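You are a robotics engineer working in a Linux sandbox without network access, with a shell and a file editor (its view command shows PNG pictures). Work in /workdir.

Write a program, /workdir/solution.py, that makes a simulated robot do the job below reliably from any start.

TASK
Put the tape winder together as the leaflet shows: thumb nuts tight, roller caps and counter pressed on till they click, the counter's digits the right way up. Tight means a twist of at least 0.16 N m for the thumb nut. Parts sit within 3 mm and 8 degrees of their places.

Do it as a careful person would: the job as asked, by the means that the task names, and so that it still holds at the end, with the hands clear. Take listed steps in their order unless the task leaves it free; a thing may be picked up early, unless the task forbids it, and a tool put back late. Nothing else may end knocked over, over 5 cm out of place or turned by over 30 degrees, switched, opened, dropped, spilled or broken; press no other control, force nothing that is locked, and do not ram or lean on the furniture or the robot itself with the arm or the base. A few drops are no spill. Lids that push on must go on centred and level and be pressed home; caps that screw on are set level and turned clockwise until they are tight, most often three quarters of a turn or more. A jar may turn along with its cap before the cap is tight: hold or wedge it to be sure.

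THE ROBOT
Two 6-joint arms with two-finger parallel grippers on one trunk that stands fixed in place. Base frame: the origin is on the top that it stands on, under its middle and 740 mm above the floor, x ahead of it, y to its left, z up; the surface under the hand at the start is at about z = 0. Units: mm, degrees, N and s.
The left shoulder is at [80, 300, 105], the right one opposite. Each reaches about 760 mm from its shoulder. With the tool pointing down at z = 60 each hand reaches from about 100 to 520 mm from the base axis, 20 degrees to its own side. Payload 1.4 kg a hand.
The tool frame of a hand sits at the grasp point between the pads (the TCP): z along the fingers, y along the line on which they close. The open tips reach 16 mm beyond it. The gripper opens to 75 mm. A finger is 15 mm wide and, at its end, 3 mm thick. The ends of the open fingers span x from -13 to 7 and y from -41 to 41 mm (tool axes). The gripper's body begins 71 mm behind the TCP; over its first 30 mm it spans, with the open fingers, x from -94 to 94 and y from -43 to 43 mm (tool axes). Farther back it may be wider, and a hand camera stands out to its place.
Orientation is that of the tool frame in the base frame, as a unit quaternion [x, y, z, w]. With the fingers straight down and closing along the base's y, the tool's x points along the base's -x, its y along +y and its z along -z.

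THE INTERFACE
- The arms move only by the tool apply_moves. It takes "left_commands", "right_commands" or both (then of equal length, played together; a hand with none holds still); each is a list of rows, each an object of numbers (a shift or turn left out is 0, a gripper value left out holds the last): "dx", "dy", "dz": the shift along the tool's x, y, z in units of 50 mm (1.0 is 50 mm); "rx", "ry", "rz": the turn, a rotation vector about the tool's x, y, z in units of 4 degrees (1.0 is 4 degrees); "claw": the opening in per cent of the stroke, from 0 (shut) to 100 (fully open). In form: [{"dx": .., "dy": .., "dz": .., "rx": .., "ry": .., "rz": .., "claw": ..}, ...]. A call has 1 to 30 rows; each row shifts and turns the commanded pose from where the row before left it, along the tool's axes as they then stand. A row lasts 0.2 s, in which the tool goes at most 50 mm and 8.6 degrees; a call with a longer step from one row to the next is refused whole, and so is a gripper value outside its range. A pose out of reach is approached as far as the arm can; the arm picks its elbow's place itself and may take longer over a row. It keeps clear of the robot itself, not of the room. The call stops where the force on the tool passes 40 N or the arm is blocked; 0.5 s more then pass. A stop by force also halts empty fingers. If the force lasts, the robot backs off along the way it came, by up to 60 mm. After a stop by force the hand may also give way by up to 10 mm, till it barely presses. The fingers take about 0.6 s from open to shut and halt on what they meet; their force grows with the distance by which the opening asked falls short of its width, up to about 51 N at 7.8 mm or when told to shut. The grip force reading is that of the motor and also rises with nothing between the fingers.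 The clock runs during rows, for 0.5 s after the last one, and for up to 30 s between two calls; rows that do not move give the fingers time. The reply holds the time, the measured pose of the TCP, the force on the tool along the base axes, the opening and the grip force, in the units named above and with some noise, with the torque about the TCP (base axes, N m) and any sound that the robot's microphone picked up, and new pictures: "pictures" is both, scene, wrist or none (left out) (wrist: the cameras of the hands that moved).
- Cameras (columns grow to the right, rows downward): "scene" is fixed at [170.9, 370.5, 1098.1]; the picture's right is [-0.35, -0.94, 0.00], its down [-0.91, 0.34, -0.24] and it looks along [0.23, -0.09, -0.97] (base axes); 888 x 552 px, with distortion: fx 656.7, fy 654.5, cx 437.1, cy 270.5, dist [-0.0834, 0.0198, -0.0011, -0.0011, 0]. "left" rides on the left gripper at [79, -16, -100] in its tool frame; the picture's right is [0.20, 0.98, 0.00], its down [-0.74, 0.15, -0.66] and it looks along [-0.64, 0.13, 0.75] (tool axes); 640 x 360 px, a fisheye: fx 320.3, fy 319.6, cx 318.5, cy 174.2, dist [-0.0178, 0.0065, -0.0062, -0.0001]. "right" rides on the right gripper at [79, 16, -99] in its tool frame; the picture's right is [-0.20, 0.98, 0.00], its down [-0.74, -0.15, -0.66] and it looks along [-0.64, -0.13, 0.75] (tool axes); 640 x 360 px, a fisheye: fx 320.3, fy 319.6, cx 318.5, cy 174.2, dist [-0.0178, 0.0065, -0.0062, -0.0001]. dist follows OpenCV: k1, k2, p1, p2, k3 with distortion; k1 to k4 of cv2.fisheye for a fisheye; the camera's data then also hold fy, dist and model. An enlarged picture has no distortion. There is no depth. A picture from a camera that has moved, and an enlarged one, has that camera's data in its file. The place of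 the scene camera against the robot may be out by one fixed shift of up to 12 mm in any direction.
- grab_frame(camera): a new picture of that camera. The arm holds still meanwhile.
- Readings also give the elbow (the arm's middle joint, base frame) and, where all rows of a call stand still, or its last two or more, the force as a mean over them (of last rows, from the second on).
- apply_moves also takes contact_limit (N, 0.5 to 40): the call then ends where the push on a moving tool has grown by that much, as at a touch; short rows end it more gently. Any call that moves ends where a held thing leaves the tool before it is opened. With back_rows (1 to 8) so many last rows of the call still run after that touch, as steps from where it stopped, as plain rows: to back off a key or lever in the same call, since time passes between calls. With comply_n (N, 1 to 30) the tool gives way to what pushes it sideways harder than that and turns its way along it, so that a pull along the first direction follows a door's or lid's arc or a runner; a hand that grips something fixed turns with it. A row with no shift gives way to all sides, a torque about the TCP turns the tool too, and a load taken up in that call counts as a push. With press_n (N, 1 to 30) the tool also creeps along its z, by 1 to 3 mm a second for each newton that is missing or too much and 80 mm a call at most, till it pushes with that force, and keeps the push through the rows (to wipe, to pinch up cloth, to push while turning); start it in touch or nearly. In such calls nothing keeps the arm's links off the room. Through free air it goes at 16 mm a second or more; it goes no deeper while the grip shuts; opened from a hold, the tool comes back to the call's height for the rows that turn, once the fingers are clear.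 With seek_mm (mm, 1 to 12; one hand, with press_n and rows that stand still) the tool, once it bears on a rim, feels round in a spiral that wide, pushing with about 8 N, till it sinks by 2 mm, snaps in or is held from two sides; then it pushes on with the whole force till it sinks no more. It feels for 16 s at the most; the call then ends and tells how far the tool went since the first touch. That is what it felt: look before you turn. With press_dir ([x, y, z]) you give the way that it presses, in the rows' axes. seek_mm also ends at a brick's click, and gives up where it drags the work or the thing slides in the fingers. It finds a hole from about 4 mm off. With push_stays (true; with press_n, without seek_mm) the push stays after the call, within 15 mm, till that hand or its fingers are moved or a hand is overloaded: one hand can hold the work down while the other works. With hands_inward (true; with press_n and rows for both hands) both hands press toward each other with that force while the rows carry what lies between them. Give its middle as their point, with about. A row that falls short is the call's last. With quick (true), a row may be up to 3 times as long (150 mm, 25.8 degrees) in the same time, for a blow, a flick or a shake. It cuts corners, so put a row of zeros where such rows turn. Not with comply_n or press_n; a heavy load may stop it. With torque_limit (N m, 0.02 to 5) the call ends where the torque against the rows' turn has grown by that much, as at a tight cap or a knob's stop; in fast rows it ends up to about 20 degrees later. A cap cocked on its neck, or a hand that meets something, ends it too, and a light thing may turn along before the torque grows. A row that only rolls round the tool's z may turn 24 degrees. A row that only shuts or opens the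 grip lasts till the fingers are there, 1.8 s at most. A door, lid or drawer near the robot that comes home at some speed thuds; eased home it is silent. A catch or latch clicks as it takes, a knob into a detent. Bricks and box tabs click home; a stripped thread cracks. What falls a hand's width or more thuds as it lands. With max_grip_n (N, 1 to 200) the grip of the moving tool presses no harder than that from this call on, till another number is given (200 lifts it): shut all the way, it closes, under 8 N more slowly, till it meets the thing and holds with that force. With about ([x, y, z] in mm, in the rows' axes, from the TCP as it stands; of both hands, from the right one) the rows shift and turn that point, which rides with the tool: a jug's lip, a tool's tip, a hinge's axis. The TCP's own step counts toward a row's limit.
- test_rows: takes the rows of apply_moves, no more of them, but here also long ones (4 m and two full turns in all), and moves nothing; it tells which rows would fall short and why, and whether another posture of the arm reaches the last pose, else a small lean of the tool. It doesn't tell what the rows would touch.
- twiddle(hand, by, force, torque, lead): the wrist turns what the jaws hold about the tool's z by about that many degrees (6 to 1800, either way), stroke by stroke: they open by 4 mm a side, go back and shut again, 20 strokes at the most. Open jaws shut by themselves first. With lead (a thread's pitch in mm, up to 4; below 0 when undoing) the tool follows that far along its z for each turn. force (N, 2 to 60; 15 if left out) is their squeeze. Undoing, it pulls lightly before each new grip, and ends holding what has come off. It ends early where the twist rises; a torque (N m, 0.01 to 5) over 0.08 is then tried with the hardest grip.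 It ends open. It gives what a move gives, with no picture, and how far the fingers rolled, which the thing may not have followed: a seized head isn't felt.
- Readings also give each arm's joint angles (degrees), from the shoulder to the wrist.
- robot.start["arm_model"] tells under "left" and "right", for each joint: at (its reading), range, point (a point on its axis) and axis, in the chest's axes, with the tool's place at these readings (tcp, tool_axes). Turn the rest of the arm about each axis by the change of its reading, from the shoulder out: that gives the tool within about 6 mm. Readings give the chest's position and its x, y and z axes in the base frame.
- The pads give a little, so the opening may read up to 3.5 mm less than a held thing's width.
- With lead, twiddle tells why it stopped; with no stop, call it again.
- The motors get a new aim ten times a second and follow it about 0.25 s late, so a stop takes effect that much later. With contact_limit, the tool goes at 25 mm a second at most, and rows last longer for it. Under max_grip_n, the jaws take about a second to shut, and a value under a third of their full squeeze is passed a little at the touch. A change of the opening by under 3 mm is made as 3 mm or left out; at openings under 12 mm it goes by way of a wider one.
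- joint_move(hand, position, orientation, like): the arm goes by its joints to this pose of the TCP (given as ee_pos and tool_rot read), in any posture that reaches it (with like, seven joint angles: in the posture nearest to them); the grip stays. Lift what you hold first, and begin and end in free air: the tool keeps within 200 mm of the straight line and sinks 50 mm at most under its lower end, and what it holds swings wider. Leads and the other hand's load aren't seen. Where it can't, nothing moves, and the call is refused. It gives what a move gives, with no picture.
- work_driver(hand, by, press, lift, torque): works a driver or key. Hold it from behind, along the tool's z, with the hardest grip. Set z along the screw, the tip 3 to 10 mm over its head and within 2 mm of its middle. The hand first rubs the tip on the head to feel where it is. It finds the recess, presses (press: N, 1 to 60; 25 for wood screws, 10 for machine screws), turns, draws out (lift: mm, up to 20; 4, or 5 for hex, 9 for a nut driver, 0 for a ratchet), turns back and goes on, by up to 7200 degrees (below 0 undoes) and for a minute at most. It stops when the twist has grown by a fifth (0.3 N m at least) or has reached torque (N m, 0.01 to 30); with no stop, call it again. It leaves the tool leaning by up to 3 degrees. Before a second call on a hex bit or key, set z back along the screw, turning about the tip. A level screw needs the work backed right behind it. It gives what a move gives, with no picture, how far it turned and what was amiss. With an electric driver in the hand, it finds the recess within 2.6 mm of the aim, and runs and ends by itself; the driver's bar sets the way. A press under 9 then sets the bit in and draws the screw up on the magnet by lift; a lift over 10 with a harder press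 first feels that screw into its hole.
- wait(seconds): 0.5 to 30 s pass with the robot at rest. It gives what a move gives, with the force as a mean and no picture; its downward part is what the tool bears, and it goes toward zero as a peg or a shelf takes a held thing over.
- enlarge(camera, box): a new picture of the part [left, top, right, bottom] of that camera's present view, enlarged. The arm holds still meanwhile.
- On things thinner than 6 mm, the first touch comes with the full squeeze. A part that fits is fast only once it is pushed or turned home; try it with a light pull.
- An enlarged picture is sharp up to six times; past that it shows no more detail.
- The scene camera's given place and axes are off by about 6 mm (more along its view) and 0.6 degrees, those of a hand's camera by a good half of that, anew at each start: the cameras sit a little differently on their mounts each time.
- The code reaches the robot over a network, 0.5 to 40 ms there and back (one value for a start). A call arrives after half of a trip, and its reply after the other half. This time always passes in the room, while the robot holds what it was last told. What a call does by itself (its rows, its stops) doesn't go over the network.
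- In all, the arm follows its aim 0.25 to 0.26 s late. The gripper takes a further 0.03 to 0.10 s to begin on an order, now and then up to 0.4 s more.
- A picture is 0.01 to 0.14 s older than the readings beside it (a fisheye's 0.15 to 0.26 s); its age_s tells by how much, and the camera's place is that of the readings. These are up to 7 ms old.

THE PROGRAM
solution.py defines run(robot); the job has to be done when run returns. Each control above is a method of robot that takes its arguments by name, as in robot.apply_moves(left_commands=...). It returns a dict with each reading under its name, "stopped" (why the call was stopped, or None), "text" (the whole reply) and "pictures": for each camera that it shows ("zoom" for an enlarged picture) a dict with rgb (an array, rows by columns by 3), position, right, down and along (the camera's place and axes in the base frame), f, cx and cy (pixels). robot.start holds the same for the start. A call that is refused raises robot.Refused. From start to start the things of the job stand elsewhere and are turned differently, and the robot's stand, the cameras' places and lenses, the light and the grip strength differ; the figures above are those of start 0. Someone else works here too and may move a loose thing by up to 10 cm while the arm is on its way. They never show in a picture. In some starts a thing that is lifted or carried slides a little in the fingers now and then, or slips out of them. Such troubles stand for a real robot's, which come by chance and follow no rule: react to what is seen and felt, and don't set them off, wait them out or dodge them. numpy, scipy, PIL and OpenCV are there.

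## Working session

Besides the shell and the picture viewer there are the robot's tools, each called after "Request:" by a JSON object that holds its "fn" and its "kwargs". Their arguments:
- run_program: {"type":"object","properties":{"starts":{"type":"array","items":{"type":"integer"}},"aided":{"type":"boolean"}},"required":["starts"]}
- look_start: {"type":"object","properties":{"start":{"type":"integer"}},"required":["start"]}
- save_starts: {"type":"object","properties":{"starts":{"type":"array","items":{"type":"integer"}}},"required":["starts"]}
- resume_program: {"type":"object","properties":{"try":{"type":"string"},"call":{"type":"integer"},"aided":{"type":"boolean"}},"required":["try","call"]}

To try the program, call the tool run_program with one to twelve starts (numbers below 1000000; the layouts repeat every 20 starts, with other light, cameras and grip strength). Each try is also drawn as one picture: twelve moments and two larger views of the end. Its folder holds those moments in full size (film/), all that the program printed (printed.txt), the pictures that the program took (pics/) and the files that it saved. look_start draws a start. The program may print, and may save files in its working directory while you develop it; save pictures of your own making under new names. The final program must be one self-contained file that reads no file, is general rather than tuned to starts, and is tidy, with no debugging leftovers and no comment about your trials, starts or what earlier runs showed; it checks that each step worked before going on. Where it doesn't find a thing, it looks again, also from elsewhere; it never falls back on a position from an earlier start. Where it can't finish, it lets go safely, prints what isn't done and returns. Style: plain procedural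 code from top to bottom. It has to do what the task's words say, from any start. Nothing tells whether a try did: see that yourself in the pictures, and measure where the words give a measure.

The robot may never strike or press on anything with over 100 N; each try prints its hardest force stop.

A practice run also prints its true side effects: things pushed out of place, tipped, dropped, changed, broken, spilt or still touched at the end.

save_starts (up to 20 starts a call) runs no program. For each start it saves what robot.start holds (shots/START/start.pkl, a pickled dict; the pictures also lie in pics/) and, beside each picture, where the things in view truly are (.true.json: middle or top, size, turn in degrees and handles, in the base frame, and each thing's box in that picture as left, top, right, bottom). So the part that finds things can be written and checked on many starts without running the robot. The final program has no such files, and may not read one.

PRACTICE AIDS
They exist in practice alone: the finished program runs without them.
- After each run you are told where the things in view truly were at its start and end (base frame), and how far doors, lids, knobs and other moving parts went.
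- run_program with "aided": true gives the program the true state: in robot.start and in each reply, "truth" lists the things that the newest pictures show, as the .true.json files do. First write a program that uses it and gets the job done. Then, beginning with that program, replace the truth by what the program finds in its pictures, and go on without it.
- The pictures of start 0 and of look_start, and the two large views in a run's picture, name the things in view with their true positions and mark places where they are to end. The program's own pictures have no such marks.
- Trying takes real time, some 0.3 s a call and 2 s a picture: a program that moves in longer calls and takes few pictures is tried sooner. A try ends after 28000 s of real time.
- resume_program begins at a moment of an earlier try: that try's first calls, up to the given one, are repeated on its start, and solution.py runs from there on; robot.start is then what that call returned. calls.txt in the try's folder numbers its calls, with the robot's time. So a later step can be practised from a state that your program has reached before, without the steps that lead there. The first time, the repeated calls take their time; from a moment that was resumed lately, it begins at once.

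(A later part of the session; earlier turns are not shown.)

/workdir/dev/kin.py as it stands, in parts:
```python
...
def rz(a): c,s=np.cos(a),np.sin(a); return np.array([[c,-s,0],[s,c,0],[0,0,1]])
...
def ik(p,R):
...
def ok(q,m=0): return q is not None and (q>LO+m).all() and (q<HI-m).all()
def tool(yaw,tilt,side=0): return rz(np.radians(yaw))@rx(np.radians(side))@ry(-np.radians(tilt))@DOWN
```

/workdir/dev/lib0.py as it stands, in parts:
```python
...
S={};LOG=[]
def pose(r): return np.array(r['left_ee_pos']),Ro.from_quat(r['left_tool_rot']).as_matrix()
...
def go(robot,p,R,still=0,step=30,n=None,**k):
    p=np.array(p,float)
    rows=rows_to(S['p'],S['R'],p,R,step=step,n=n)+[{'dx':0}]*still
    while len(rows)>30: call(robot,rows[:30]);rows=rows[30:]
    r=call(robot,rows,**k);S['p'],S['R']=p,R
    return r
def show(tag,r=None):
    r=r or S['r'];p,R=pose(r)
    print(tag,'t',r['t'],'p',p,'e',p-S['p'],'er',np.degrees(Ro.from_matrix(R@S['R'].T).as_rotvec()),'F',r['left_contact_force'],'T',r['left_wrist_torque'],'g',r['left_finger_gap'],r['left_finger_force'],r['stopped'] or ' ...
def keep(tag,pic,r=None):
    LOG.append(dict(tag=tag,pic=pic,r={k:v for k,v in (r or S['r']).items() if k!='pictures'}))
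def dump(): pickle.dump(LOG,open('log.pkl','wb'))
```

```bash
cd /workdir; cat > dev/sheet.py <<'E'
import sys,pickle,numpy as np,cv2
def sheet(ims,out,cols=3,labels=None,w=640):
    ims=[cv2.resize(i,(w,int(i.shape[0]*w/i.shape[1])),interpolation=cv2.INTER_AREA if i.shape[1]>w else cv2.INTER_CUBIC) for i in ims]
    h=max(i.shape[0] for i in ims);W=np.zeros((h*((len(ims)+cols-1)//cols),w*cols,3),np.uint8)
    for k,i in enumerate(ims):
        i=i.copy()
        if labels: cv2.putText(i,str(labels[k]),(4,16),0,0.55,(255,255,0),1,cv2.LINE_AA)
        W[k//cols*h:k//cols*h+i.shape[0],k%cols*w:k%cols*w+w]=i
    cv2.imwrite(out,W[...,::-1])
if __name__=='__main__':
    L=[l for l in pickle.load(open(sys.argv[1]+'/log.pkl','rb')) if l['pic'] is not None]
    idx=eval(sys.argv[2]) if len(sys.argv)>2 else range(len(L))
    sheet([L[i]['pic']['rgb'] for i in idx],'/workdir/pics/s.png',int(sys.argv[3]) if len(sys.argv)>3 else 3,[f"{i} {L[i]['tag']}" for i in idx],int(sys.argv[4]) if len(sys.argv)>4 else 640)
E
python3 dev/sheet.py runs/004_start0 "[0,1,2,3,4,5,6,7,12]"; python3 - <<'E'
import sys,pickle;sys.path.insert(0,'/workdir/dev')
from kin import *
np.set_printoptions(precision=1,suppress=True,linewidth=160)
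print(ik(np.array([398,295,167.]),tool(0,0)),ik(np.array([380,330,170.]),tool(0,0)))
for l in pickle.load(open('/workdir/runs/004_start0/log.pkl','rb')): print(l['r']['left_joint angles'])
E
```

```text
[ 0.7 26.7 61.8 91.5 90.   0.7] [-4.7 22.4 67.4 90.3 90.  -4.7]
[-4.8, 21.3, 0.0, 73.3, 82.3, 89.6, -4.7]
[-0.2, 24.4, 0.0, 71.6, 74.4, 89.7, -0.4]
[4.1, 30.9, 0.0, 70.8, 76.6, 89.7, -40.4]
[1.5, 27.6, 0.0, 77.9, 75.4, 89.7, 45.7]
[-3.7, 28.0, 0.0, 73.5, 58.2, 89.3, -3.4]
[-3.7, 17.5, 0.0, 87.6, 74.9, 90.8, 75.8]
[2.2, 17.3, 0.0, 87.7, 76.1, 90.2, -77.6]
[11.5, 18.3, 0.0, 92.7, 69.5, 90.0, 11.1]
[6.4, 18.5, 0.0, 78.0, 82.6, 90.0, 6.1]
[43.5, 21.5, 0.0, 93.6, 60.3, 93.5, 3.8]
[53.6, 22.0, 0.0, 100.4, 52.2, 104.9, 11.0]
[1.0, 11.4, 0.0, 93.5, 59.7, 94.2, 19.8]
[-8.6, 32.4, 0.0, 76.6, 35.9, 92.6, 6.0]
```

View /workdir/pics/s.png

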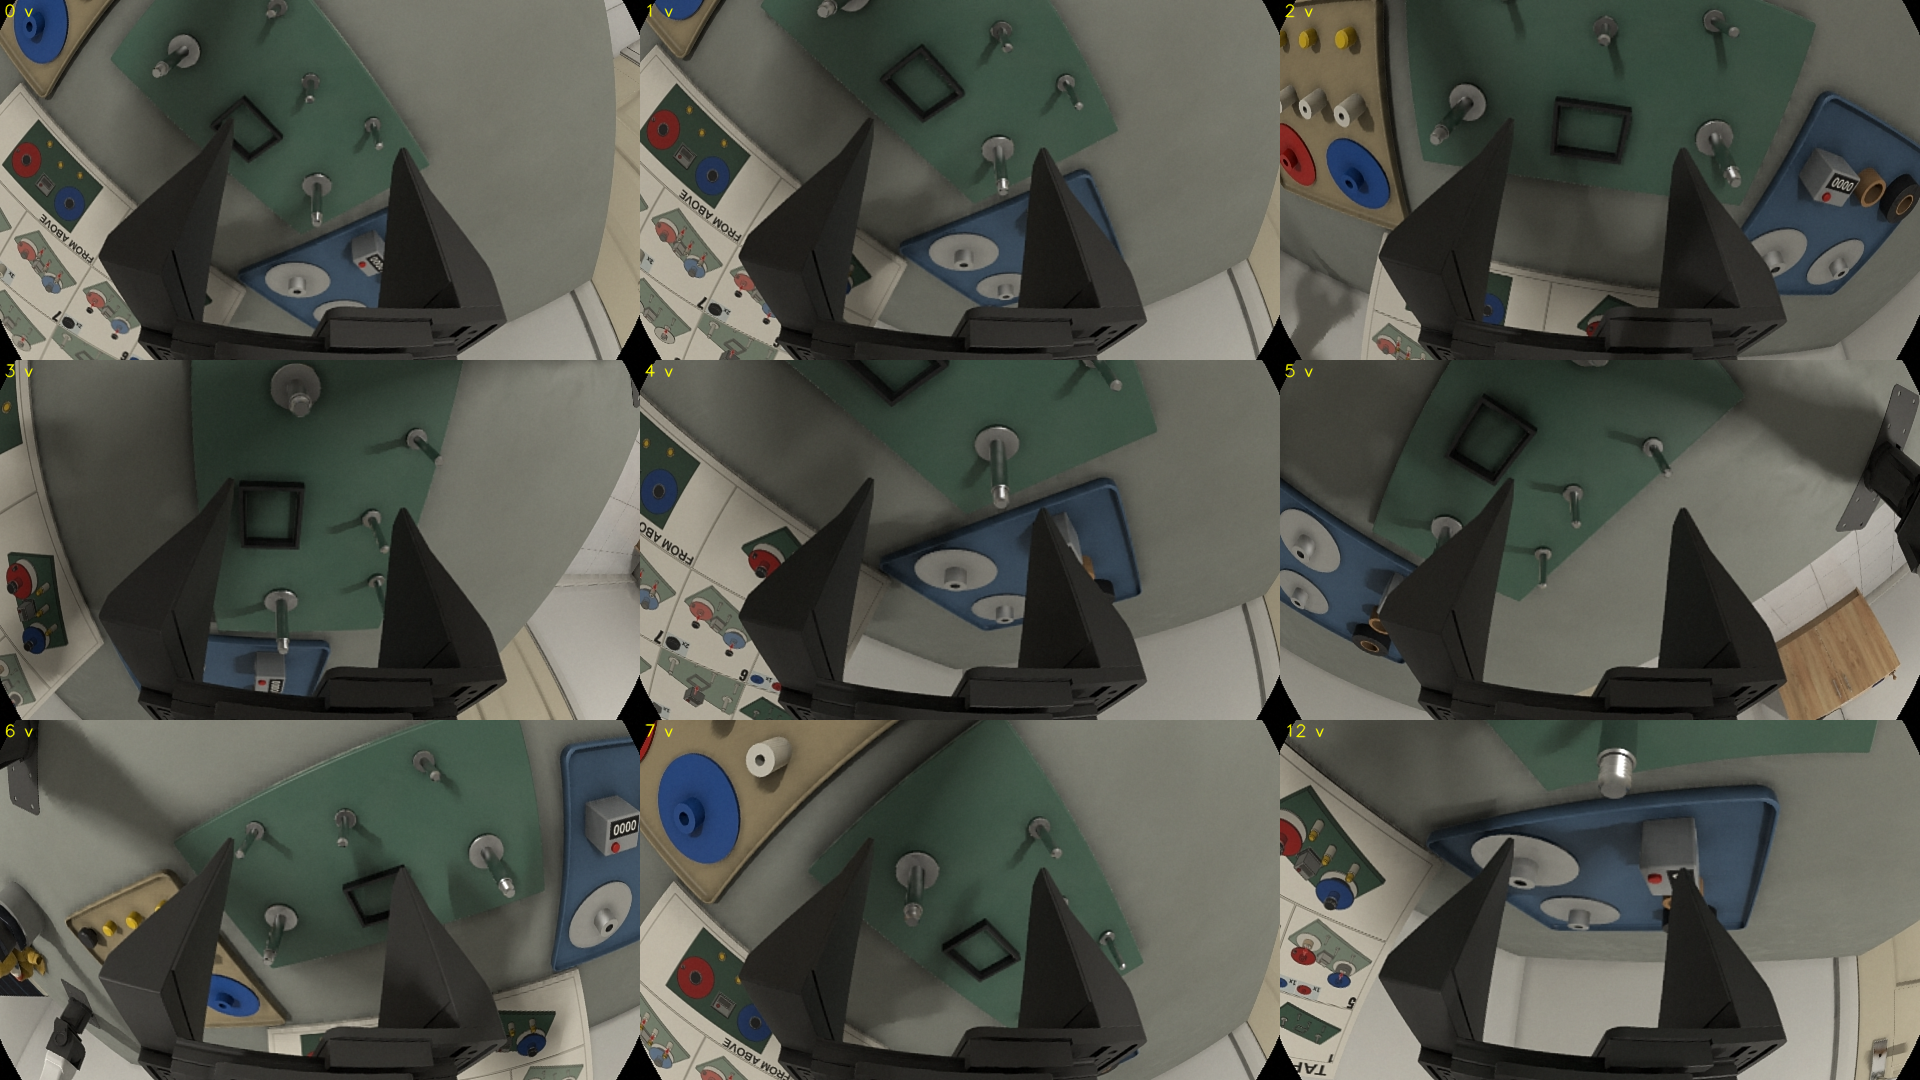

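```bash
cd /workdir; python3 - <<'E'
import sys,json;sys.path.insert(0,'dev')
from kin import *
from scipy.optimize import least_squares
np.set_printoptions(precision=1,suppress=True,linewidth=160)
c=json.load(open('runs/003_start2/pics/006_zoom.json'))
R0=np.array([c['right'],c['down'],c['along']]).T;p0=np.array(c['position'])
Rb=rz(np.radians(-138));pb=np.array([470,282,0.])
Rc=Rb.T@R0;pc=Rb.T@(p0-pb)
H=12
X=np.array([[-135,80,H],[135,80,H],[135,-80,H],[-135,-80,H]]);U=np.array([(192,40),(802,184),(718,535),(84,380)])
def cam(x): return Rc@rz(x[3]),pc+x[:3]
def f(x):
    R,p=cam(x);v=(X-p)@R;return (v[:,:2]/v[:,2:]*c['f']+[c['cx'],c['cy']]-U).ravel()
s=least_squares(f,np.zeros(4));print(s.x,s.fun);R,p=cam(s.x)
def hit(u,z):
    d=R@[(u[0]-c['cx'])/c['f'],(u[1]-c['cy'])/c['f'],1];return p+d*(z-p[2])/d[2]
for u,z in [((260,186),15),((658,282),15),((252,140),67),((665,240),67),((264,370),15),((421,365),15),((557,442),15),((257,343),45),((420,339),45),((559,416),45),((419,148),20),((533,174),20),((510,265),20),((394,237),20),((228,186),15),((293,186),15),((247,370),15),((281,370),15)]: print(u,hit(u,z))
E
cat > dev/e2.py <<'E'
def zoom(robot,box,tag):
    keep(tag,robot.enlarge(camera='left',box=box)['pictures']['zoom'])
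def run(robot):
    S['r']=robot.start;S['p'],S['R']=pose(robot.start)
    V=[([400,300,130],0,5),([440,300,150],0,10),([440,300,110],-45,0),([420,260,110],45,0),([500,330,120],0,20),([400,280,120],80,0),([400,330,120],-80,0),([360,230,100],0,0),
       ([380,280,200],0,25),([380,300,250],0,35),([370,230,160],-30,20),([440,300,200],30,25),([480,350,110],20,30),([400,300,130],0,5),([420,320,100],-20,10),([440,320,130],-60,10),([330,200,140],-40,10),([400,260,130],10,40),([400,300,130],0,5)]
    for p,y,t in V:
        q=ik(np.array(p,float),tool(y,t))
        if not ok(q,8): print('skip',p,y,t,q);continue
        go(robot,p,tool(y,t),still=2);show('view')
        keep('v',robot.grab_frame(camera='left')['pictures']['left'])
        zoom(robot,[160,20,480,200],'z')
    dump()
E
cat dev/kin.py dev/lib0.py dev/e2.py > solution.py
```

```text
[ 0.8 -2.3  3.3  0. ] [ 1.1 -0.3 -1.  -1.6 -0.   1.5  0.   0.2]
(260, 186) [-87.5  20.5  15. ]
(658, 282) [86.3 20.1 15. ]
(252, 140) [-86.6  20.3  67. ]
(665, 240) [86.5 19.5 67. ]
(264, 370) [-63.3 -58.1  15. ]
(421, 365) [ -0.7 -39.9  15. ]
(557, 442) [ 62.  -58.2  15. ]
(257, 343) [-64.3 -56.4  45. ]
(420, 339) [ -0.7 -38.4  45. ]
(559, 416) [ 61.7 -56.1  45. ]
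(419, 148) [-25.8  52.1  20. ]
(533, 174) [24.  52.5 20. ]
(510, 265) [24.7 10.3 20. ]
(394, 237) [-25.7  10.4  20. ]
(228, 186) [-100.7   17.1   15. ]
(293, 186) [-73.9  23.9  15. ]
(247, 370) [-70.2 -59.8  15. ]
(281, 370) [-56.5 -56.3  15. ]
```

Request:
{"fn": "run_program", "kwargs": {"starts": [0,3,5]}}

```text
start 0: the program ran to its end; ended at 46 s after 54 calls; force stops 0; side effects: none; picture: runs/005_start0/film.png
truly, at the start (base frame, mm): winder base middle [438.0, 298.0, 34.0], turned -131.0 degrees; lower flange middle [778.0, 445.0, 14.0], turned -135.0 degrees; lower flange middle [693.0, 361.0, 14.0], turned -135.0 degrees; full roll middle [701.0, 539.0, 14.0], turned -135.0 degrees; upper flange middle [375.0, 42.0, 12.0], turned -135.0 degrees; empty core middle [647.0, 484.0, 14.0], turned -135.0 degrees; crank flange middle [290.0, -42.0, 12.0], turned -135.0 degrees; guide roller middle [331.0, 120.0, 16.0], turned -135.0 degrees; guide roller middle [293.0, 82.0, 16.0], turned -135.0 degrees; guide roller middle [255.0, 44.0, 16.0], turned -135.0 degrees; thumb nut middle [170.0, 47.0, 13.0], turned 135.0 degrees; thumb nut middle [214.0, 3.0, 13.0], turned 135.0 degrees; roller cap middle [287.0, 164.0, 11.0], turned 135.0 degrees; roller cap middle [249.0, 126.0, 11.0], turned 135.0 degrees; roller cap middle [211.0, 88.0, 11.0], turned 135.0 degrees; counter middle [595.0, 433.0, 23.0], turned -135.0 degrees
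truly, at the end (base frame, mm): winder base middle [438.0, 298.0, 34.0], turned -131.0 degrees; lower flange middle [778.0, 445.0, 14.0], turned -135.0 degrees; lower flange middle [693.0, 361.0, 14.0], turned -135.0 degrees; full roll middle [701.0, 539.0, 14.0], turned -135.0 degrees; upper flange middle [375.0, 42.0, 12.0], turned -135.0 degrees; empty core middle [647.0, 484.0, 14.0], turned -135.0 degrees; crank flange middle [290.0, -42.0, 12.0], turned -135.0 degrees; guide roller middle [331.0, 120.0, 16.0], turned -135.0 degrees; guide roller middle [293.0, 82.0, 16.0], turned -135.0 degrees; guide roller middle [255.0, 44.0, 16.0], turned -135.0 degrees; thumb nut middle [170.0, 47.0, 13.0], turned 135.0 degrees; thumb nut middle [214.0, 3.0, 13.0], turned 135.0 degrees; roller cap middle [287.0, 164.0, 11.0], turned 135.0 degrees; roller cap middle [249.0, 126.0, 11.0], turned 135.0 degrees; roller cap middle [211.0, 88.0, 11.0], turned 135.0 degrees; counter middle [595.0, 433.0, 23.0], turned -135.0 degrees
view t 1.2 p [399.6 296.9 127. ] e [-0.4 -3.1 -3. ] er [-0.46  0.87 -0.02] F [1.5, -0.4, 0.2] T [-0.03, 0.0, -0.02] g 74.9 0.2 
view t 2.5 p [439.1 296.6 151. ] e [-0.9 -3.4  1. ] er [-0.56 -0.44 -0.16] F [-3.6, -0.5, -1.6] T [-0.05, -0.06, 0.02] g 74.9 0.1 
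skip [440, 300, 110] -45 0 [  4.33  32.29  66.47  81.25  90.   -40.67]
view t 5.0 p [421.2 263.1 113.3] e [1.2 3.1 3.3] er [ 0.37 -0.59 -0.33] F [1.0, 0.8, 0.9] T [-0.01, 0.01, -0.01] g 74.9 0.1 
view t 7.8 p [497.4 329.  121.7] e [-2.6 -1.   1.7] er [ 0.28 -0.04  0.4 ] F [0.3, -0.1, 0.6] T [0.04, 0.04, 0.0] g 74.9 0.0 
view t 11.5 p [402.9 281.8 116.6] e [ 2.9  1.8 -3.4] er [ 0.42  0.21 -0.55] F [3.7, -0.3, 0.0] T [0.01, -0.01, -0.07] g 74.9 0.0 
view t 17.8 p [400.2 331.6 117.6] e [ 0.2  1.6 -2.4] er [0.41 0.85 0.23] F [3.2, -0.1, 1.2] T [0.02, 0.06, 0.05] g 74.9 0.0 
view t 21.6 p [360.7 232.8  98.6] e [ 0.7  2.8 -1.4] er [ 0.11  0.69 -0.23] F [2.4, 0.1, 0.8] T [0.01, 0.01, 0.0] g 74.9 0.1 
view t 23.5 p [379.9 278.6 199.9] e [-0.1 -1.4 -0.1] er [-0.17  0.76 -0.27] F [0.9, -1.1, 2.0] T [0.0, 0.09, 0.01] g 74.9 0.1 
view t 24.9 p [378.  299.5 242.5] e [-2.  -0.5 -7.5] er [0.11 2.26 0.03] F [-0.3, -0.3, -1.2] T [0.0, 0.08, 0.03] g 74.9 0.1 
view t 27.0 p [370.3 232.2 164.6] e [0.3 2.2 4.6] er [ 0.05 -0.73  0.64] F [0.4, -0.2, 1.9] T [0.04, 0.0, 0.03] g 74.9 0.1 
view t 30.1 p [439.2 297.  201.7] e [-0.8 -3.   1.7] er [-0.3  -0.4  -0.89] F [-2.3, -0.1, -1.5] T [-0.03, -0.04, -0.05] g 74.9 0.1 
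view t 31.9 p [478.8 350.3 118.1] e [-1.2  0.3  8.1] er [ 0.43 -0.54  0.12] F [0.7, -1.0, 1.5] T [0.0, 0.02, 0.0] g 74.9 0.0 
view t 34.0 p [399.3 301.9 132. ] e [-0.7  1.9  2. ] er [ 0.44 -0.73  0.48] F [-2.8, 0.6, -1.4] T [0.08, 0.0, 0.03] g 74.9 0.0 
view t 35.8 p [419.2 319.2 102.3] e [-0.8 -0.8  2.3] er [ 0.52  0.12 -0.19] F [1.8, -0.2, 1.4] T [0.03, 0.06, 0.04] g 74.9 0.1 
view t 38.1 p [438.6 322.7 131.6] e [-1.4  2.7  1.6] er [ 0.45 -0.43  0.49] F [-2.9, 0.8, -1.6] T [0.02, -0.05, 0.01] g 74.9 0.0 
view t 40.2 p [329.6 199.3 138.5] e [-0.4 -0.7 -1.5] er [-0.28  0.94 -0.21] F [2.8, 0.0, 1.3] T [-0.03, 0.1, -0.01] g 74.9 0.2 
view t 43.2 p [398.9 256.6 129.7] e [-1.1 -3.4 -0.3] er [ 0.02  0.73 -1.18] F [1.9, -0.5, 1.2] T [0.0, 0.06, -0.03] g 74.9 0.1 
view t 45.5 p [400.3 299.7 131.5] e [ 0.3 -0.3  1.5] er [ 0.46 -1.07  0.02] F [-2.5, -0.7, -0.8] T [0.03, -0.06, 0.05] g 74.9 0.0

start 3: the program ran to its end; ended at 47 s after 54 calls; force stops 0; side effects: none; picture: runs/005_start3/film.png
truly, at the start (base frame, mm): winder base middle [433.0, 311.0, 34.0], turned -133.0 degrees; lower flange middle [778.0, 445.0, 14.0], turned -135.0 degrees; lower flange middle [693.0, 361.0, 14.0], turned -135.0 degrees; full roll middle [701.0, 539.0, 14.0], turned -135.0 degrees; upper flange middle [375.0, 42.0, 12.0], turned -135.0 degrees; empty core middle [647.0, 484.0, 14.0], turned -135.0 degrees; crank flange middle [290.0, -42.0, 12.0], turned -135.0 degrees; guide roller middle [331.0, 120.0, 16.0], turned -135.0 degrees; guide roller middle [293.0, 82.0, 16.0], turned -135.0 degrees; guide roller middle [255.0, 44.0, 16.0], turned -135.0 degrees; thumb nut middle [170.0, 47.0, 13.0], turned 135.0 degrees; thumb nut middle [214.0, 3.0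, 13.0], turned 135.0 degrees; roller cap middle [287.0, 164.0, 11.0], turned 135.0 degrees; roller cap middle [249.0, 126.0, 11.0], turned 135.0 degrees; roller cap middle [211.0, 88.0, 11.0], turned 135.0 degrees; counter middle [595.0, 433.0, 23.0], turned -135.0 degrees
truly, at the end (base frame, mm): winder base middle [433.0, 311.0, 34.0], turned -133.0 degrees; lower flange middle [778.0, 445.0, 14.0], turned -135.0 degrees; lower flange middle [693.0, 361.0, 14.0], turned -135.0 degrees; full roll middle [701.0, 539.0, 14.0], turned -135.0 degrees; upper flange middle [375.0, 42.0, 12.0], turned -135.0 degrees; empty core middle [647.0, 484.0, 14.0], turned -135.0 degrees; crank flange middle [290.0, -42.0, 12.0], turned -135.0 degrees; guide roller middle [331.0, 120.0, 16.0], turned -135.0 degrees; guide roller middle [293.0, 82.0, 16.0], turned -135.0 degrees; guide roller middle [255.0, 44.0, 16.0], turned -135.0 degrees; thumb nut middle [170.0, 47.0, 13.0], turned 135.0 degrees; thumb nut middle [214.0, 3.0, 13.0], turned 135.0 degrees; roller cap middle [287.0, 164.0, 11.0], turned 135.0 degrees; roller cap middle [249.0, 126.0, 11.0], turned 135.0 degrees; roller cap middle [211.0, 88.0, 11.0], turned 135.0 degrees; counter middle [595.0, 433.0, 23.0], turned -135.0 degrees
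view t 1.4 p [399.6 295.7 127.1] e [-0.4 -4.3 -2.9] er [-0.58  0.99  0.2 ] F [3.3, -0.9, 0.7] T [-0.05, 0.02, 0.01] g 75.0 0.2 
view t 2.8 p [440.1 296.9 151.3] e [ 0.1 -3.1  1.3] er [-0.46 -0.55 -0.04] F [-3.8, -0.6, -1.7] T [0.0, 0.01, 0.04] g 75.0 0.1 
skip [440, 300, 110] -45 0 [  4.33  32.29  66.47  81.25  90.   -40.67]
view t 5.3 p [423.1 262.4 114.7] e [3.1 2.4 4.7] er [ 0.33 -1.1  -0.44] F [0.4, 0.0, 0.6] T [0.06, -0.02, -0.01] g 75.0 0.1 
view t 8.1 p [495.4 329.6 122. ] e [-4.6 -0.4  2. ] er [0.41 0.42 0.31] F [-2.6, -0.4, -0.5] T [0.0, 0.07, 0.05] g 75.0 0.1 
view t 11.9 p [403.7 280.4 116.4] e [ 3.7  0.4 -3.6] er [ 0.56 -0.13 -0.55] F [2.7, 0.6, 0.1] T [0.02, -0.01, 0.0] g 75.0 0.0 
view t 18.3 p [399.1 330.6 117.5] e [-0.9  0.6 -2.5] er [0.31 1.08 0.3 ] F [2.5, -0.6, 0.6] T [0.02, 0.02, 0.0] g 75.0 0.1 
view t 22.1 p [359.1 231.9  98.7] e [-0.9  1.9 -1.3] er [ 0.23  1.03 -0.46] F [2.3, -0.3, -0.3] T [0.0, 0.07, -0.04] g 75.0 0.2 
view t 24.1 p [375.1 277.6 192.3] e [-4.9 -2.4 -7.7] er [-0.25  1.93  0.06] F [0.5, 0.0, -1.4] T [0.02, 0.08, 0.06] g 75.0 0.0 
view t 25.5 p [377.8 298.8 242.7] e [-2.2 -1.2 -7.3] er [0.01 1.65 0.36] F [0.7, -0.6, -1.1] T [0.03, 0.07, 0.08] g 75.0 0.0 
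view t 27.6 p [367.1 231.1 164.7] e [-2.9  1.1  4.7] er [ 0.29 -0.33  0.53] F [0.8, 0.2, -0.2] T [0.05, 0.07, 0.04] g 75.0 0.1 
view t 30.8 p [439.4 297.9 201.5] e [-0.6 -2.1  1.5] er [-0.3  -0.51 -0.79] F [-2.0, 0.7, -2.4] T [-0.03, -0.05, -0.05] g 75.0 0.0 
view t 32.6 p [476.9 347.8 118.4] e [-3.1 -2.2  8.4] er [ 0.13 -0.62  0.4 ] F [-0.7, -0.2, 2.1] T [-0.01, 0.02, 0.06] g 75.0 0.0 
view t 34.9 p [399.1 300.7 131.5] e [-0.9  0.7  1.5] er [ 0.55 -0.73  0.6 ] F [0.4, 1.1, -0.2] T [0.02, -0.01, 0.06] g 75.0 0.0 
view t 36.7 p [417.7 318.8 103.2] e [-2.3 -1.2  3.2] er [ 0.7  -0.03  0.17] F [-1.5, -0.5, 1.1] T [0.01, 0.02, 0.04] g 75.0 0.1 
view t 39.1 p [439.  322.  132.5] e [-1.   2.   2.5] er [ 0.65 -0.56  0.35] F [-4.3, -0.4, -1.8] T [0.04, -0.03, 0.03] g 75.0 0.0 
view t 41.3 p [328.3 199.7 139.5] e [-1.7 -0.3 -0.5] er [ 0.13  0.89 -0.8 ] F [3.1, -0.2, 1.7] T [-0.05, 0.05, -0.03] g 75.0 0.1 
view t 44.3 p [397.9 257.8 128.8] e [-2.1 -2.2 -1.2] er [ 0.17  1.11 -0.99] F [3.2, -1.5, 0.7] T [-0.05, 0.05, -0.03] g 75.0 0.1 
view t 46.7 p [398.9 298.7 131.6] e [-1.1 -1.3  1.6] er [ 0.46 -0.96 -0.09] F [-3.8, -0.4, -1.0] T [0.06, -0.04, 0.06] g 75.0 0.0

start 5: the program ran to its end; ended at 46 s after 54 calls; force stops 0; side effects: none; picture: runs/005_start5/film.png
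truly, at the start (base frame, mm): winder base middle [445.0, 289.0, 34.0], turned -134.0 degrees; lower flange middle [778.0, 445.0, 14.0], turned -135.0 degrees; lower flange middle [693.0, 361.0, 14.0], turned -135.0 degrees; full roll middle [701.0, 539.0, 14.0], turned -135.0 degrees; upper flange middle [375.0, 42.0, 12.0], turned -135.0 degrees; empty core middle [647.0, 484.0, 14.0], turned -135.0 degrees; crank flange middle [290.0, -42.0, 12.0], turned -135.0 degrees; guide roller middle [331.0, 120.0, 16.0], turned -135.0 degrees; guide roller middle [293.0, 82.0, 16.0], turned -135.0 degrees; guide roller middle [255.0, 44.0, 16.0], turned -135.0 degrees; thumb nut middle [170.0, 47.0, 13.0], turned 135.0 degrees; thumb nut middle [214.0, 3.0, 13.0], turned 135.0 degrees; roller cap middle [287.0, 164.0, 11.0], turned 135.0 degrees; roller cap middle [249.0, 126.0, 11.0], turned 135.0 degrees; roller cap middle [211.0, 88.0, 11.0], turned 135.0 degrees; counter middle [595.0, 433.0, 23.0], turned -135.0 degrees
truly, at the end (base frame, mm): winder base middle [445.0, 289.0, 34.0], turned -134.0 degrees; lower flange middle [778.0, 445.0, 14.0], turned -135.0 degrees; lower flange middle [693.0, 361.0, 14.0], turned -135.0 degrees; full roll middle [701.0, 539.0, 14.0], turned -135.0 degrees; upper flange middle [375.0, 42.0, 12.0], turned -135.0 degrees; empty core middle [647.0, 484.0, 14.0], turned -135.0 degrees; crank flange middle [290.0, -42.0, 12.0], turned -135.0 degrees; guide roller middle [331.0, 120.0, 16.0], turned -135.0 degrees; guide roller middle [293.0, 82.0, 16.0], turned -135.0 degrees; guide roller middle [255.0, 44.0, 16.0], turned -135.0 degrees; thumb nut middle [170.0, 47.0, 13.0], turned 135.0 degrees; thumb nut middle [214.0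, 3.0, 13.0], turned 135.0 degrees; roller cap middle [287.0, 164.0, 11.0], turned 135.0 degrees; roller cap middle [249.0, 126.0, 11.0], turned 135.0 degrees; roller cap middle [211.0, 88.0, 11.0], turned 135.0 degrees; counter middle [595.0, 433.0, 23.0], turned -135.0 degrees
view t 1.4 p [400.2 296.9 126.9] e [ 0.2 -3.1 -3.1] er [-0.36  1.1   0.33] F [2.5, -0.2, -0.2] T [-0.03, 0.05, 0.05] g 75.0 0.1 
view t 2.7 p [438.8 297.4 152.6] e [-1.2 -2.6  2.6] er [-0.34 -0.67 -0.03] F [-2.8, -0.1, -1.5] T [0.0, -0.05, 0.0] g 75.0 0.1 
skip [440, 300, 110] -45 0 [  4.33  32.29  66.47  81.25  90.   -40.67]
view t 5.2 p [421.4 262.7 113.3] e [1.4 2.7 3.3] er [ 0.29 -1.   -0.23] F [0.2, 0.4, 0.8] T [0.03, 0.02, -0.02] g 75.0 0.0 
view t 8.0 p [495.7 328.2 122.6] e [-4.3 -1.8  2.6] er [0.5  0.42 0.44] F [-1.5, -0.2, -0.1] T [0.04, 0.02, 0.06] g 75.0 0.0 
view t 11.7 p [403.6 280.8 116.4] e [ 3.6  0.8 -3.6] er [ 0.48 -0.04 -0.87] F [2.6, -0.7, 1.8] T [0.04, -0.04, -0.01] g 75.0 0.2 
view t 18.1 p [398.9 331.7 116.7] e [-1.1  1.7 -3.3] er [0.5  0.78 0.3 ] F [3.4, -0.1, 0.8] T [0.01, 0.06, 0.0] g 75.0 0.1 
view t 21.8 p [359.4 231.4  99.2] e [-0.6  1.4 -0.8] er [ 0.23  0.57 -0.46] F [1.1, -0.5, 0.3] T [-0.03, 0.03, -0.05] g 75.0 0.0 
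view t 23.8 p [377.4 277.8 194.4] e [-2.6 -2.2 -5.6] er [-0.22  1.82 -0.05] F [0.7, -0.4, -0.7] T [-0.02, 0.03, 0.02] g 75.0 0.1 
view t 25.1 p [378.3 298.8 245.2] e [-1.7 -1.2 -4.8] er [0.22 1.28 0.07] F [2.8, -0.7, -0.3] T [0.01, 0.02, 0.04] g 75.0 0.0 
view t 27.2 p [368.5 232.5 164.5] e [-1.5  2.5  4.5] er [ 0.36 -0.6   0.42] F [-0.4, 0.6, 1.0] T [0.02, 0.0, 0.04] g 75.0 0.0 
view t 30.4 p [438.6 296.8 202.1] e [-1.4 -3.2  2.1] er [-0.12 -0.44 -1.12] F [-2.4, -0.1, -1.8] T [-0.05, -0.01, -0.03] g 75.0 0.0 
view t 32.1 p [479.7 349.1 117.1] e [-0.3 -0.9  7.1] er [ 0.46 -0.53  0.01] F [0.3, -0.2, 1.4] T [0.06, 0.05, 0.04] g 75.0 0.2 
view t 34.2 p [399.  302.9 131.2] e [-1.   2.9  1.2] er [ 0.55 -0.73  0.48] F [-2.6, 0.2, -1.7] T [0.02, -0.01, 0.04] g 75.0 0.1 
view t 36.0 p [418.9 319.3 104. ] e [-1.1 -0.7  4. ] er [ 0.53 -0.35  0.05] F [0.5, -0.1, 0.9] T [0.05, 0.06, 0.03] g 75.0 0.0 
view t 38.3 p [438.8 322.6 132.1] e [-1.2  2.6  2.1] er [ 0.43 -0.7   0.45] F [-3.2, 0.3, -0.9] T [0.05, -0.03, 0.03] g 75.0 0.0 
view t 40.5 p [329.9 199.2 139. ] e [-0.1 -0.8 -1. ] er [-0.18  0.77 -0.56] F [1.7, 0.3, 0.9] T [-0.03, 0.05, -0.04] g 75.0 0.0 
view t 43.4 p [398.9 257.2 128.2] e [-1.1 -2.8 -1.8] er [ 0.16  0.89 -1.25] F [1.5, -0.5, 0.3] T [0.0, 0.04, -0.07] g 75.0 0.1 
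view t 45.8 p [398.3 299.  131.7] e [-1.7 -1.   1.7] er [ 0.35 -0.73 -0.1 ] F [0.4, -1.1, -0.9] T [0.06, -0.01, 0.06] g 75.0 0.0
```

```bash
cd /workdir; ls runs; cut -c1-140 runs/005_start0/printed.txt
```

```text
002_start1
003_start2
004_start0
005_start0
005_start3
005_start5
view t 1.2 p [399.6 296.9 127. ] e [-0.4 -3.1 -3. ] er [-0.46  0.87 -0.02] F [1.5, -0.4, 0.2] T [-0.03, 0.0, -0.02] g 74.9 0.2 
view t 2.5 p [439.1 296.6 151. ] e [-0.9 -3.4  1. ] er [-0.56 -0.44 -0.16] F [-3.6, -0.5, -1.6] T [-0.05, -0.06, 0.02] g 74.9 0.1 
skip [440, 300, 110] -45 0 [  4.33  32.29  66.47  81.25  90.   -40.67]
view t 5.0 p [421.2 263.1 113.3] e [1.2 3.1 3.3] er [ 0.37 -0.59 -0.33] F [1.0, 0.8, 0.9] T [-0.01, 0.01, -0.01] g 74.9 0.1 
view t 7.8 p [497.4 329.  121.7] e [-2.6 -1.   1.7] er [ 0.28 -0.04  0.4 ] F [0.3, -0.1, 0.6] T [0.04, 0.04, 0.0] g 74.9 0.0 
view t 11.5 p [402.9 281.8 116.6] e [ 2.9  1.8 -3.4] er [ 0.42  0.21 -0.55] F [3.7, -0.3, 0.0] T [0.01, -0.01, -0.07] g 74.9 0.0 
view t 17.8 p [400.2 331.6 117.6] e [ 0.2  1.6 -2.4] er [0.41 0.85 0.23] F [3.2, -0.1, 1.2] T [0.02, 0.06, 0.05] g 74.9 0.0 
view t 21.6 p [360.7 232.8  98.6] e [ 0.7  2.8 -1.4] er [ 0.11  0.69 -0.23] F [2.4, 0.1, 0.8] T [0.01, 0.01, 0.0] g 74.9 0.1 
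view t 23.5 p [379.9 278.6 199.9] e [-0.1 -1.4 -0.1] er [-0.17  0.76 -0.27] F [0.9, -1.1, 2.0] T [0.0, 0.09, 0.01] g 74.9 0.1 
view t 24.9 p [378.  299.5 242.5] e [-2.  -0.5 -7.5] er [0.11 2.26 0.03] F [-0.3, -0.3, -1.2] T [0.0, 0.08, 0.03] g 74.9 0.1 
view t 27.0 p [370.3 232.2 164.6] e [0.3 2.2 4.6] er [ 0.05 -0.73  0.64] F [0.4, -0.2, 1.9] T [0.04, 0.0, 0.03] g 74.9 0.1 
view t 30.1 p [439.2 297.  201.7] e [-0.8 -3.   1.7] er [-0.3  -0.4  -0.89] F [-2.3, -0.1, -1.5] T [-0.03, -0.04, -0.05] g 74.9 0.1 
view t 31.9 p [478.8 350.3 118.1] e [-1.2  0.3  8.1] er [ 0.43 -0.54  0.12] F [0.7, -1.0, 1.5] T [0.0, 0.02, 0.0] g 74.9 0.0 
view t 34.0 p [399.3 301.9 132. ] e [-0.7  1.9  2. ] er [ 0.44 -0.73  0.48] F [-2.8, 0.6, -1.4] T [0.08, 0.0, 0.03] g 74.9 0.0 
view t 35.8 p [419.2 319.2 102.3] e [-0.8 -0.8  2.3] er [ 0.52  0.12 -0.19] F [1.8, -0.2, 1.4] T [0.03, 0.06, 0.04] g 74.9 0.1 
view t 38.1 p [438.6 322.7 131.6] e [-1.4  2.7  1.6] er [ 0.45 -0.43  0.49] F [-2.9, 0.8, -1.6] T [0.02, -0.05, 0.01] g 74.9 0.0 
view t 40.2 p [329.6 199.3 138.5] e [-0.4 -0.7 -1.5] er [-0.28  0.94 -0.21] F [2.8, 0.0, 1.3] T [-0.03, 0.1, -0.01] g 74.9 0.2 
view t 43.2 p [398.9 256.6 129.7] e [-1.1 -3.4 -0.3] er [ 0.02  0.73 -1.18] F [1.9, -0.5, 1.2] T [0.0, 0.06, -0.03] g 74.9 0.1 
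view t 45.5 p [400.3 299.7 131.5] e [ 0.3 -0.3  1.5] er [ 0.46 -1.07  0.02] F [-2.5, -0.7, -0.8] T [0.03, -0.06, 0.05] g 74.9 0.0 
```

```bash
cd /workdir; python3 - <<'E'
import sys,pickle;sys.path.insert(0,'dev')
from sheet import sheet
L=pickle.load(open('runs/005_start0/log.pkl','rb'))
print({k:v for k,v in L[1]['pic'].items() if k!='rgb'},L[1]['pic']['rgb'].shape)
idx=[3,5,7,13,23,33]
sheet([L[i]['pic']['rgb'] for i in idx],'pics/s.png',2,idx,900)
E
```

```text
{'position': array([312.9, 280.9, 219.6]), 'right': array([-0.2039,  0.9787, -0.0223]), 'down': array([0.6896, 0.1597, 0.7064]), 'along': array([ 0.6949,  0.1287, -0.7075]), 'f': 528.2, 'cx': 316.0, 'cy': 451.2, 'age_s': 0.186} (640, 640, 3)
```

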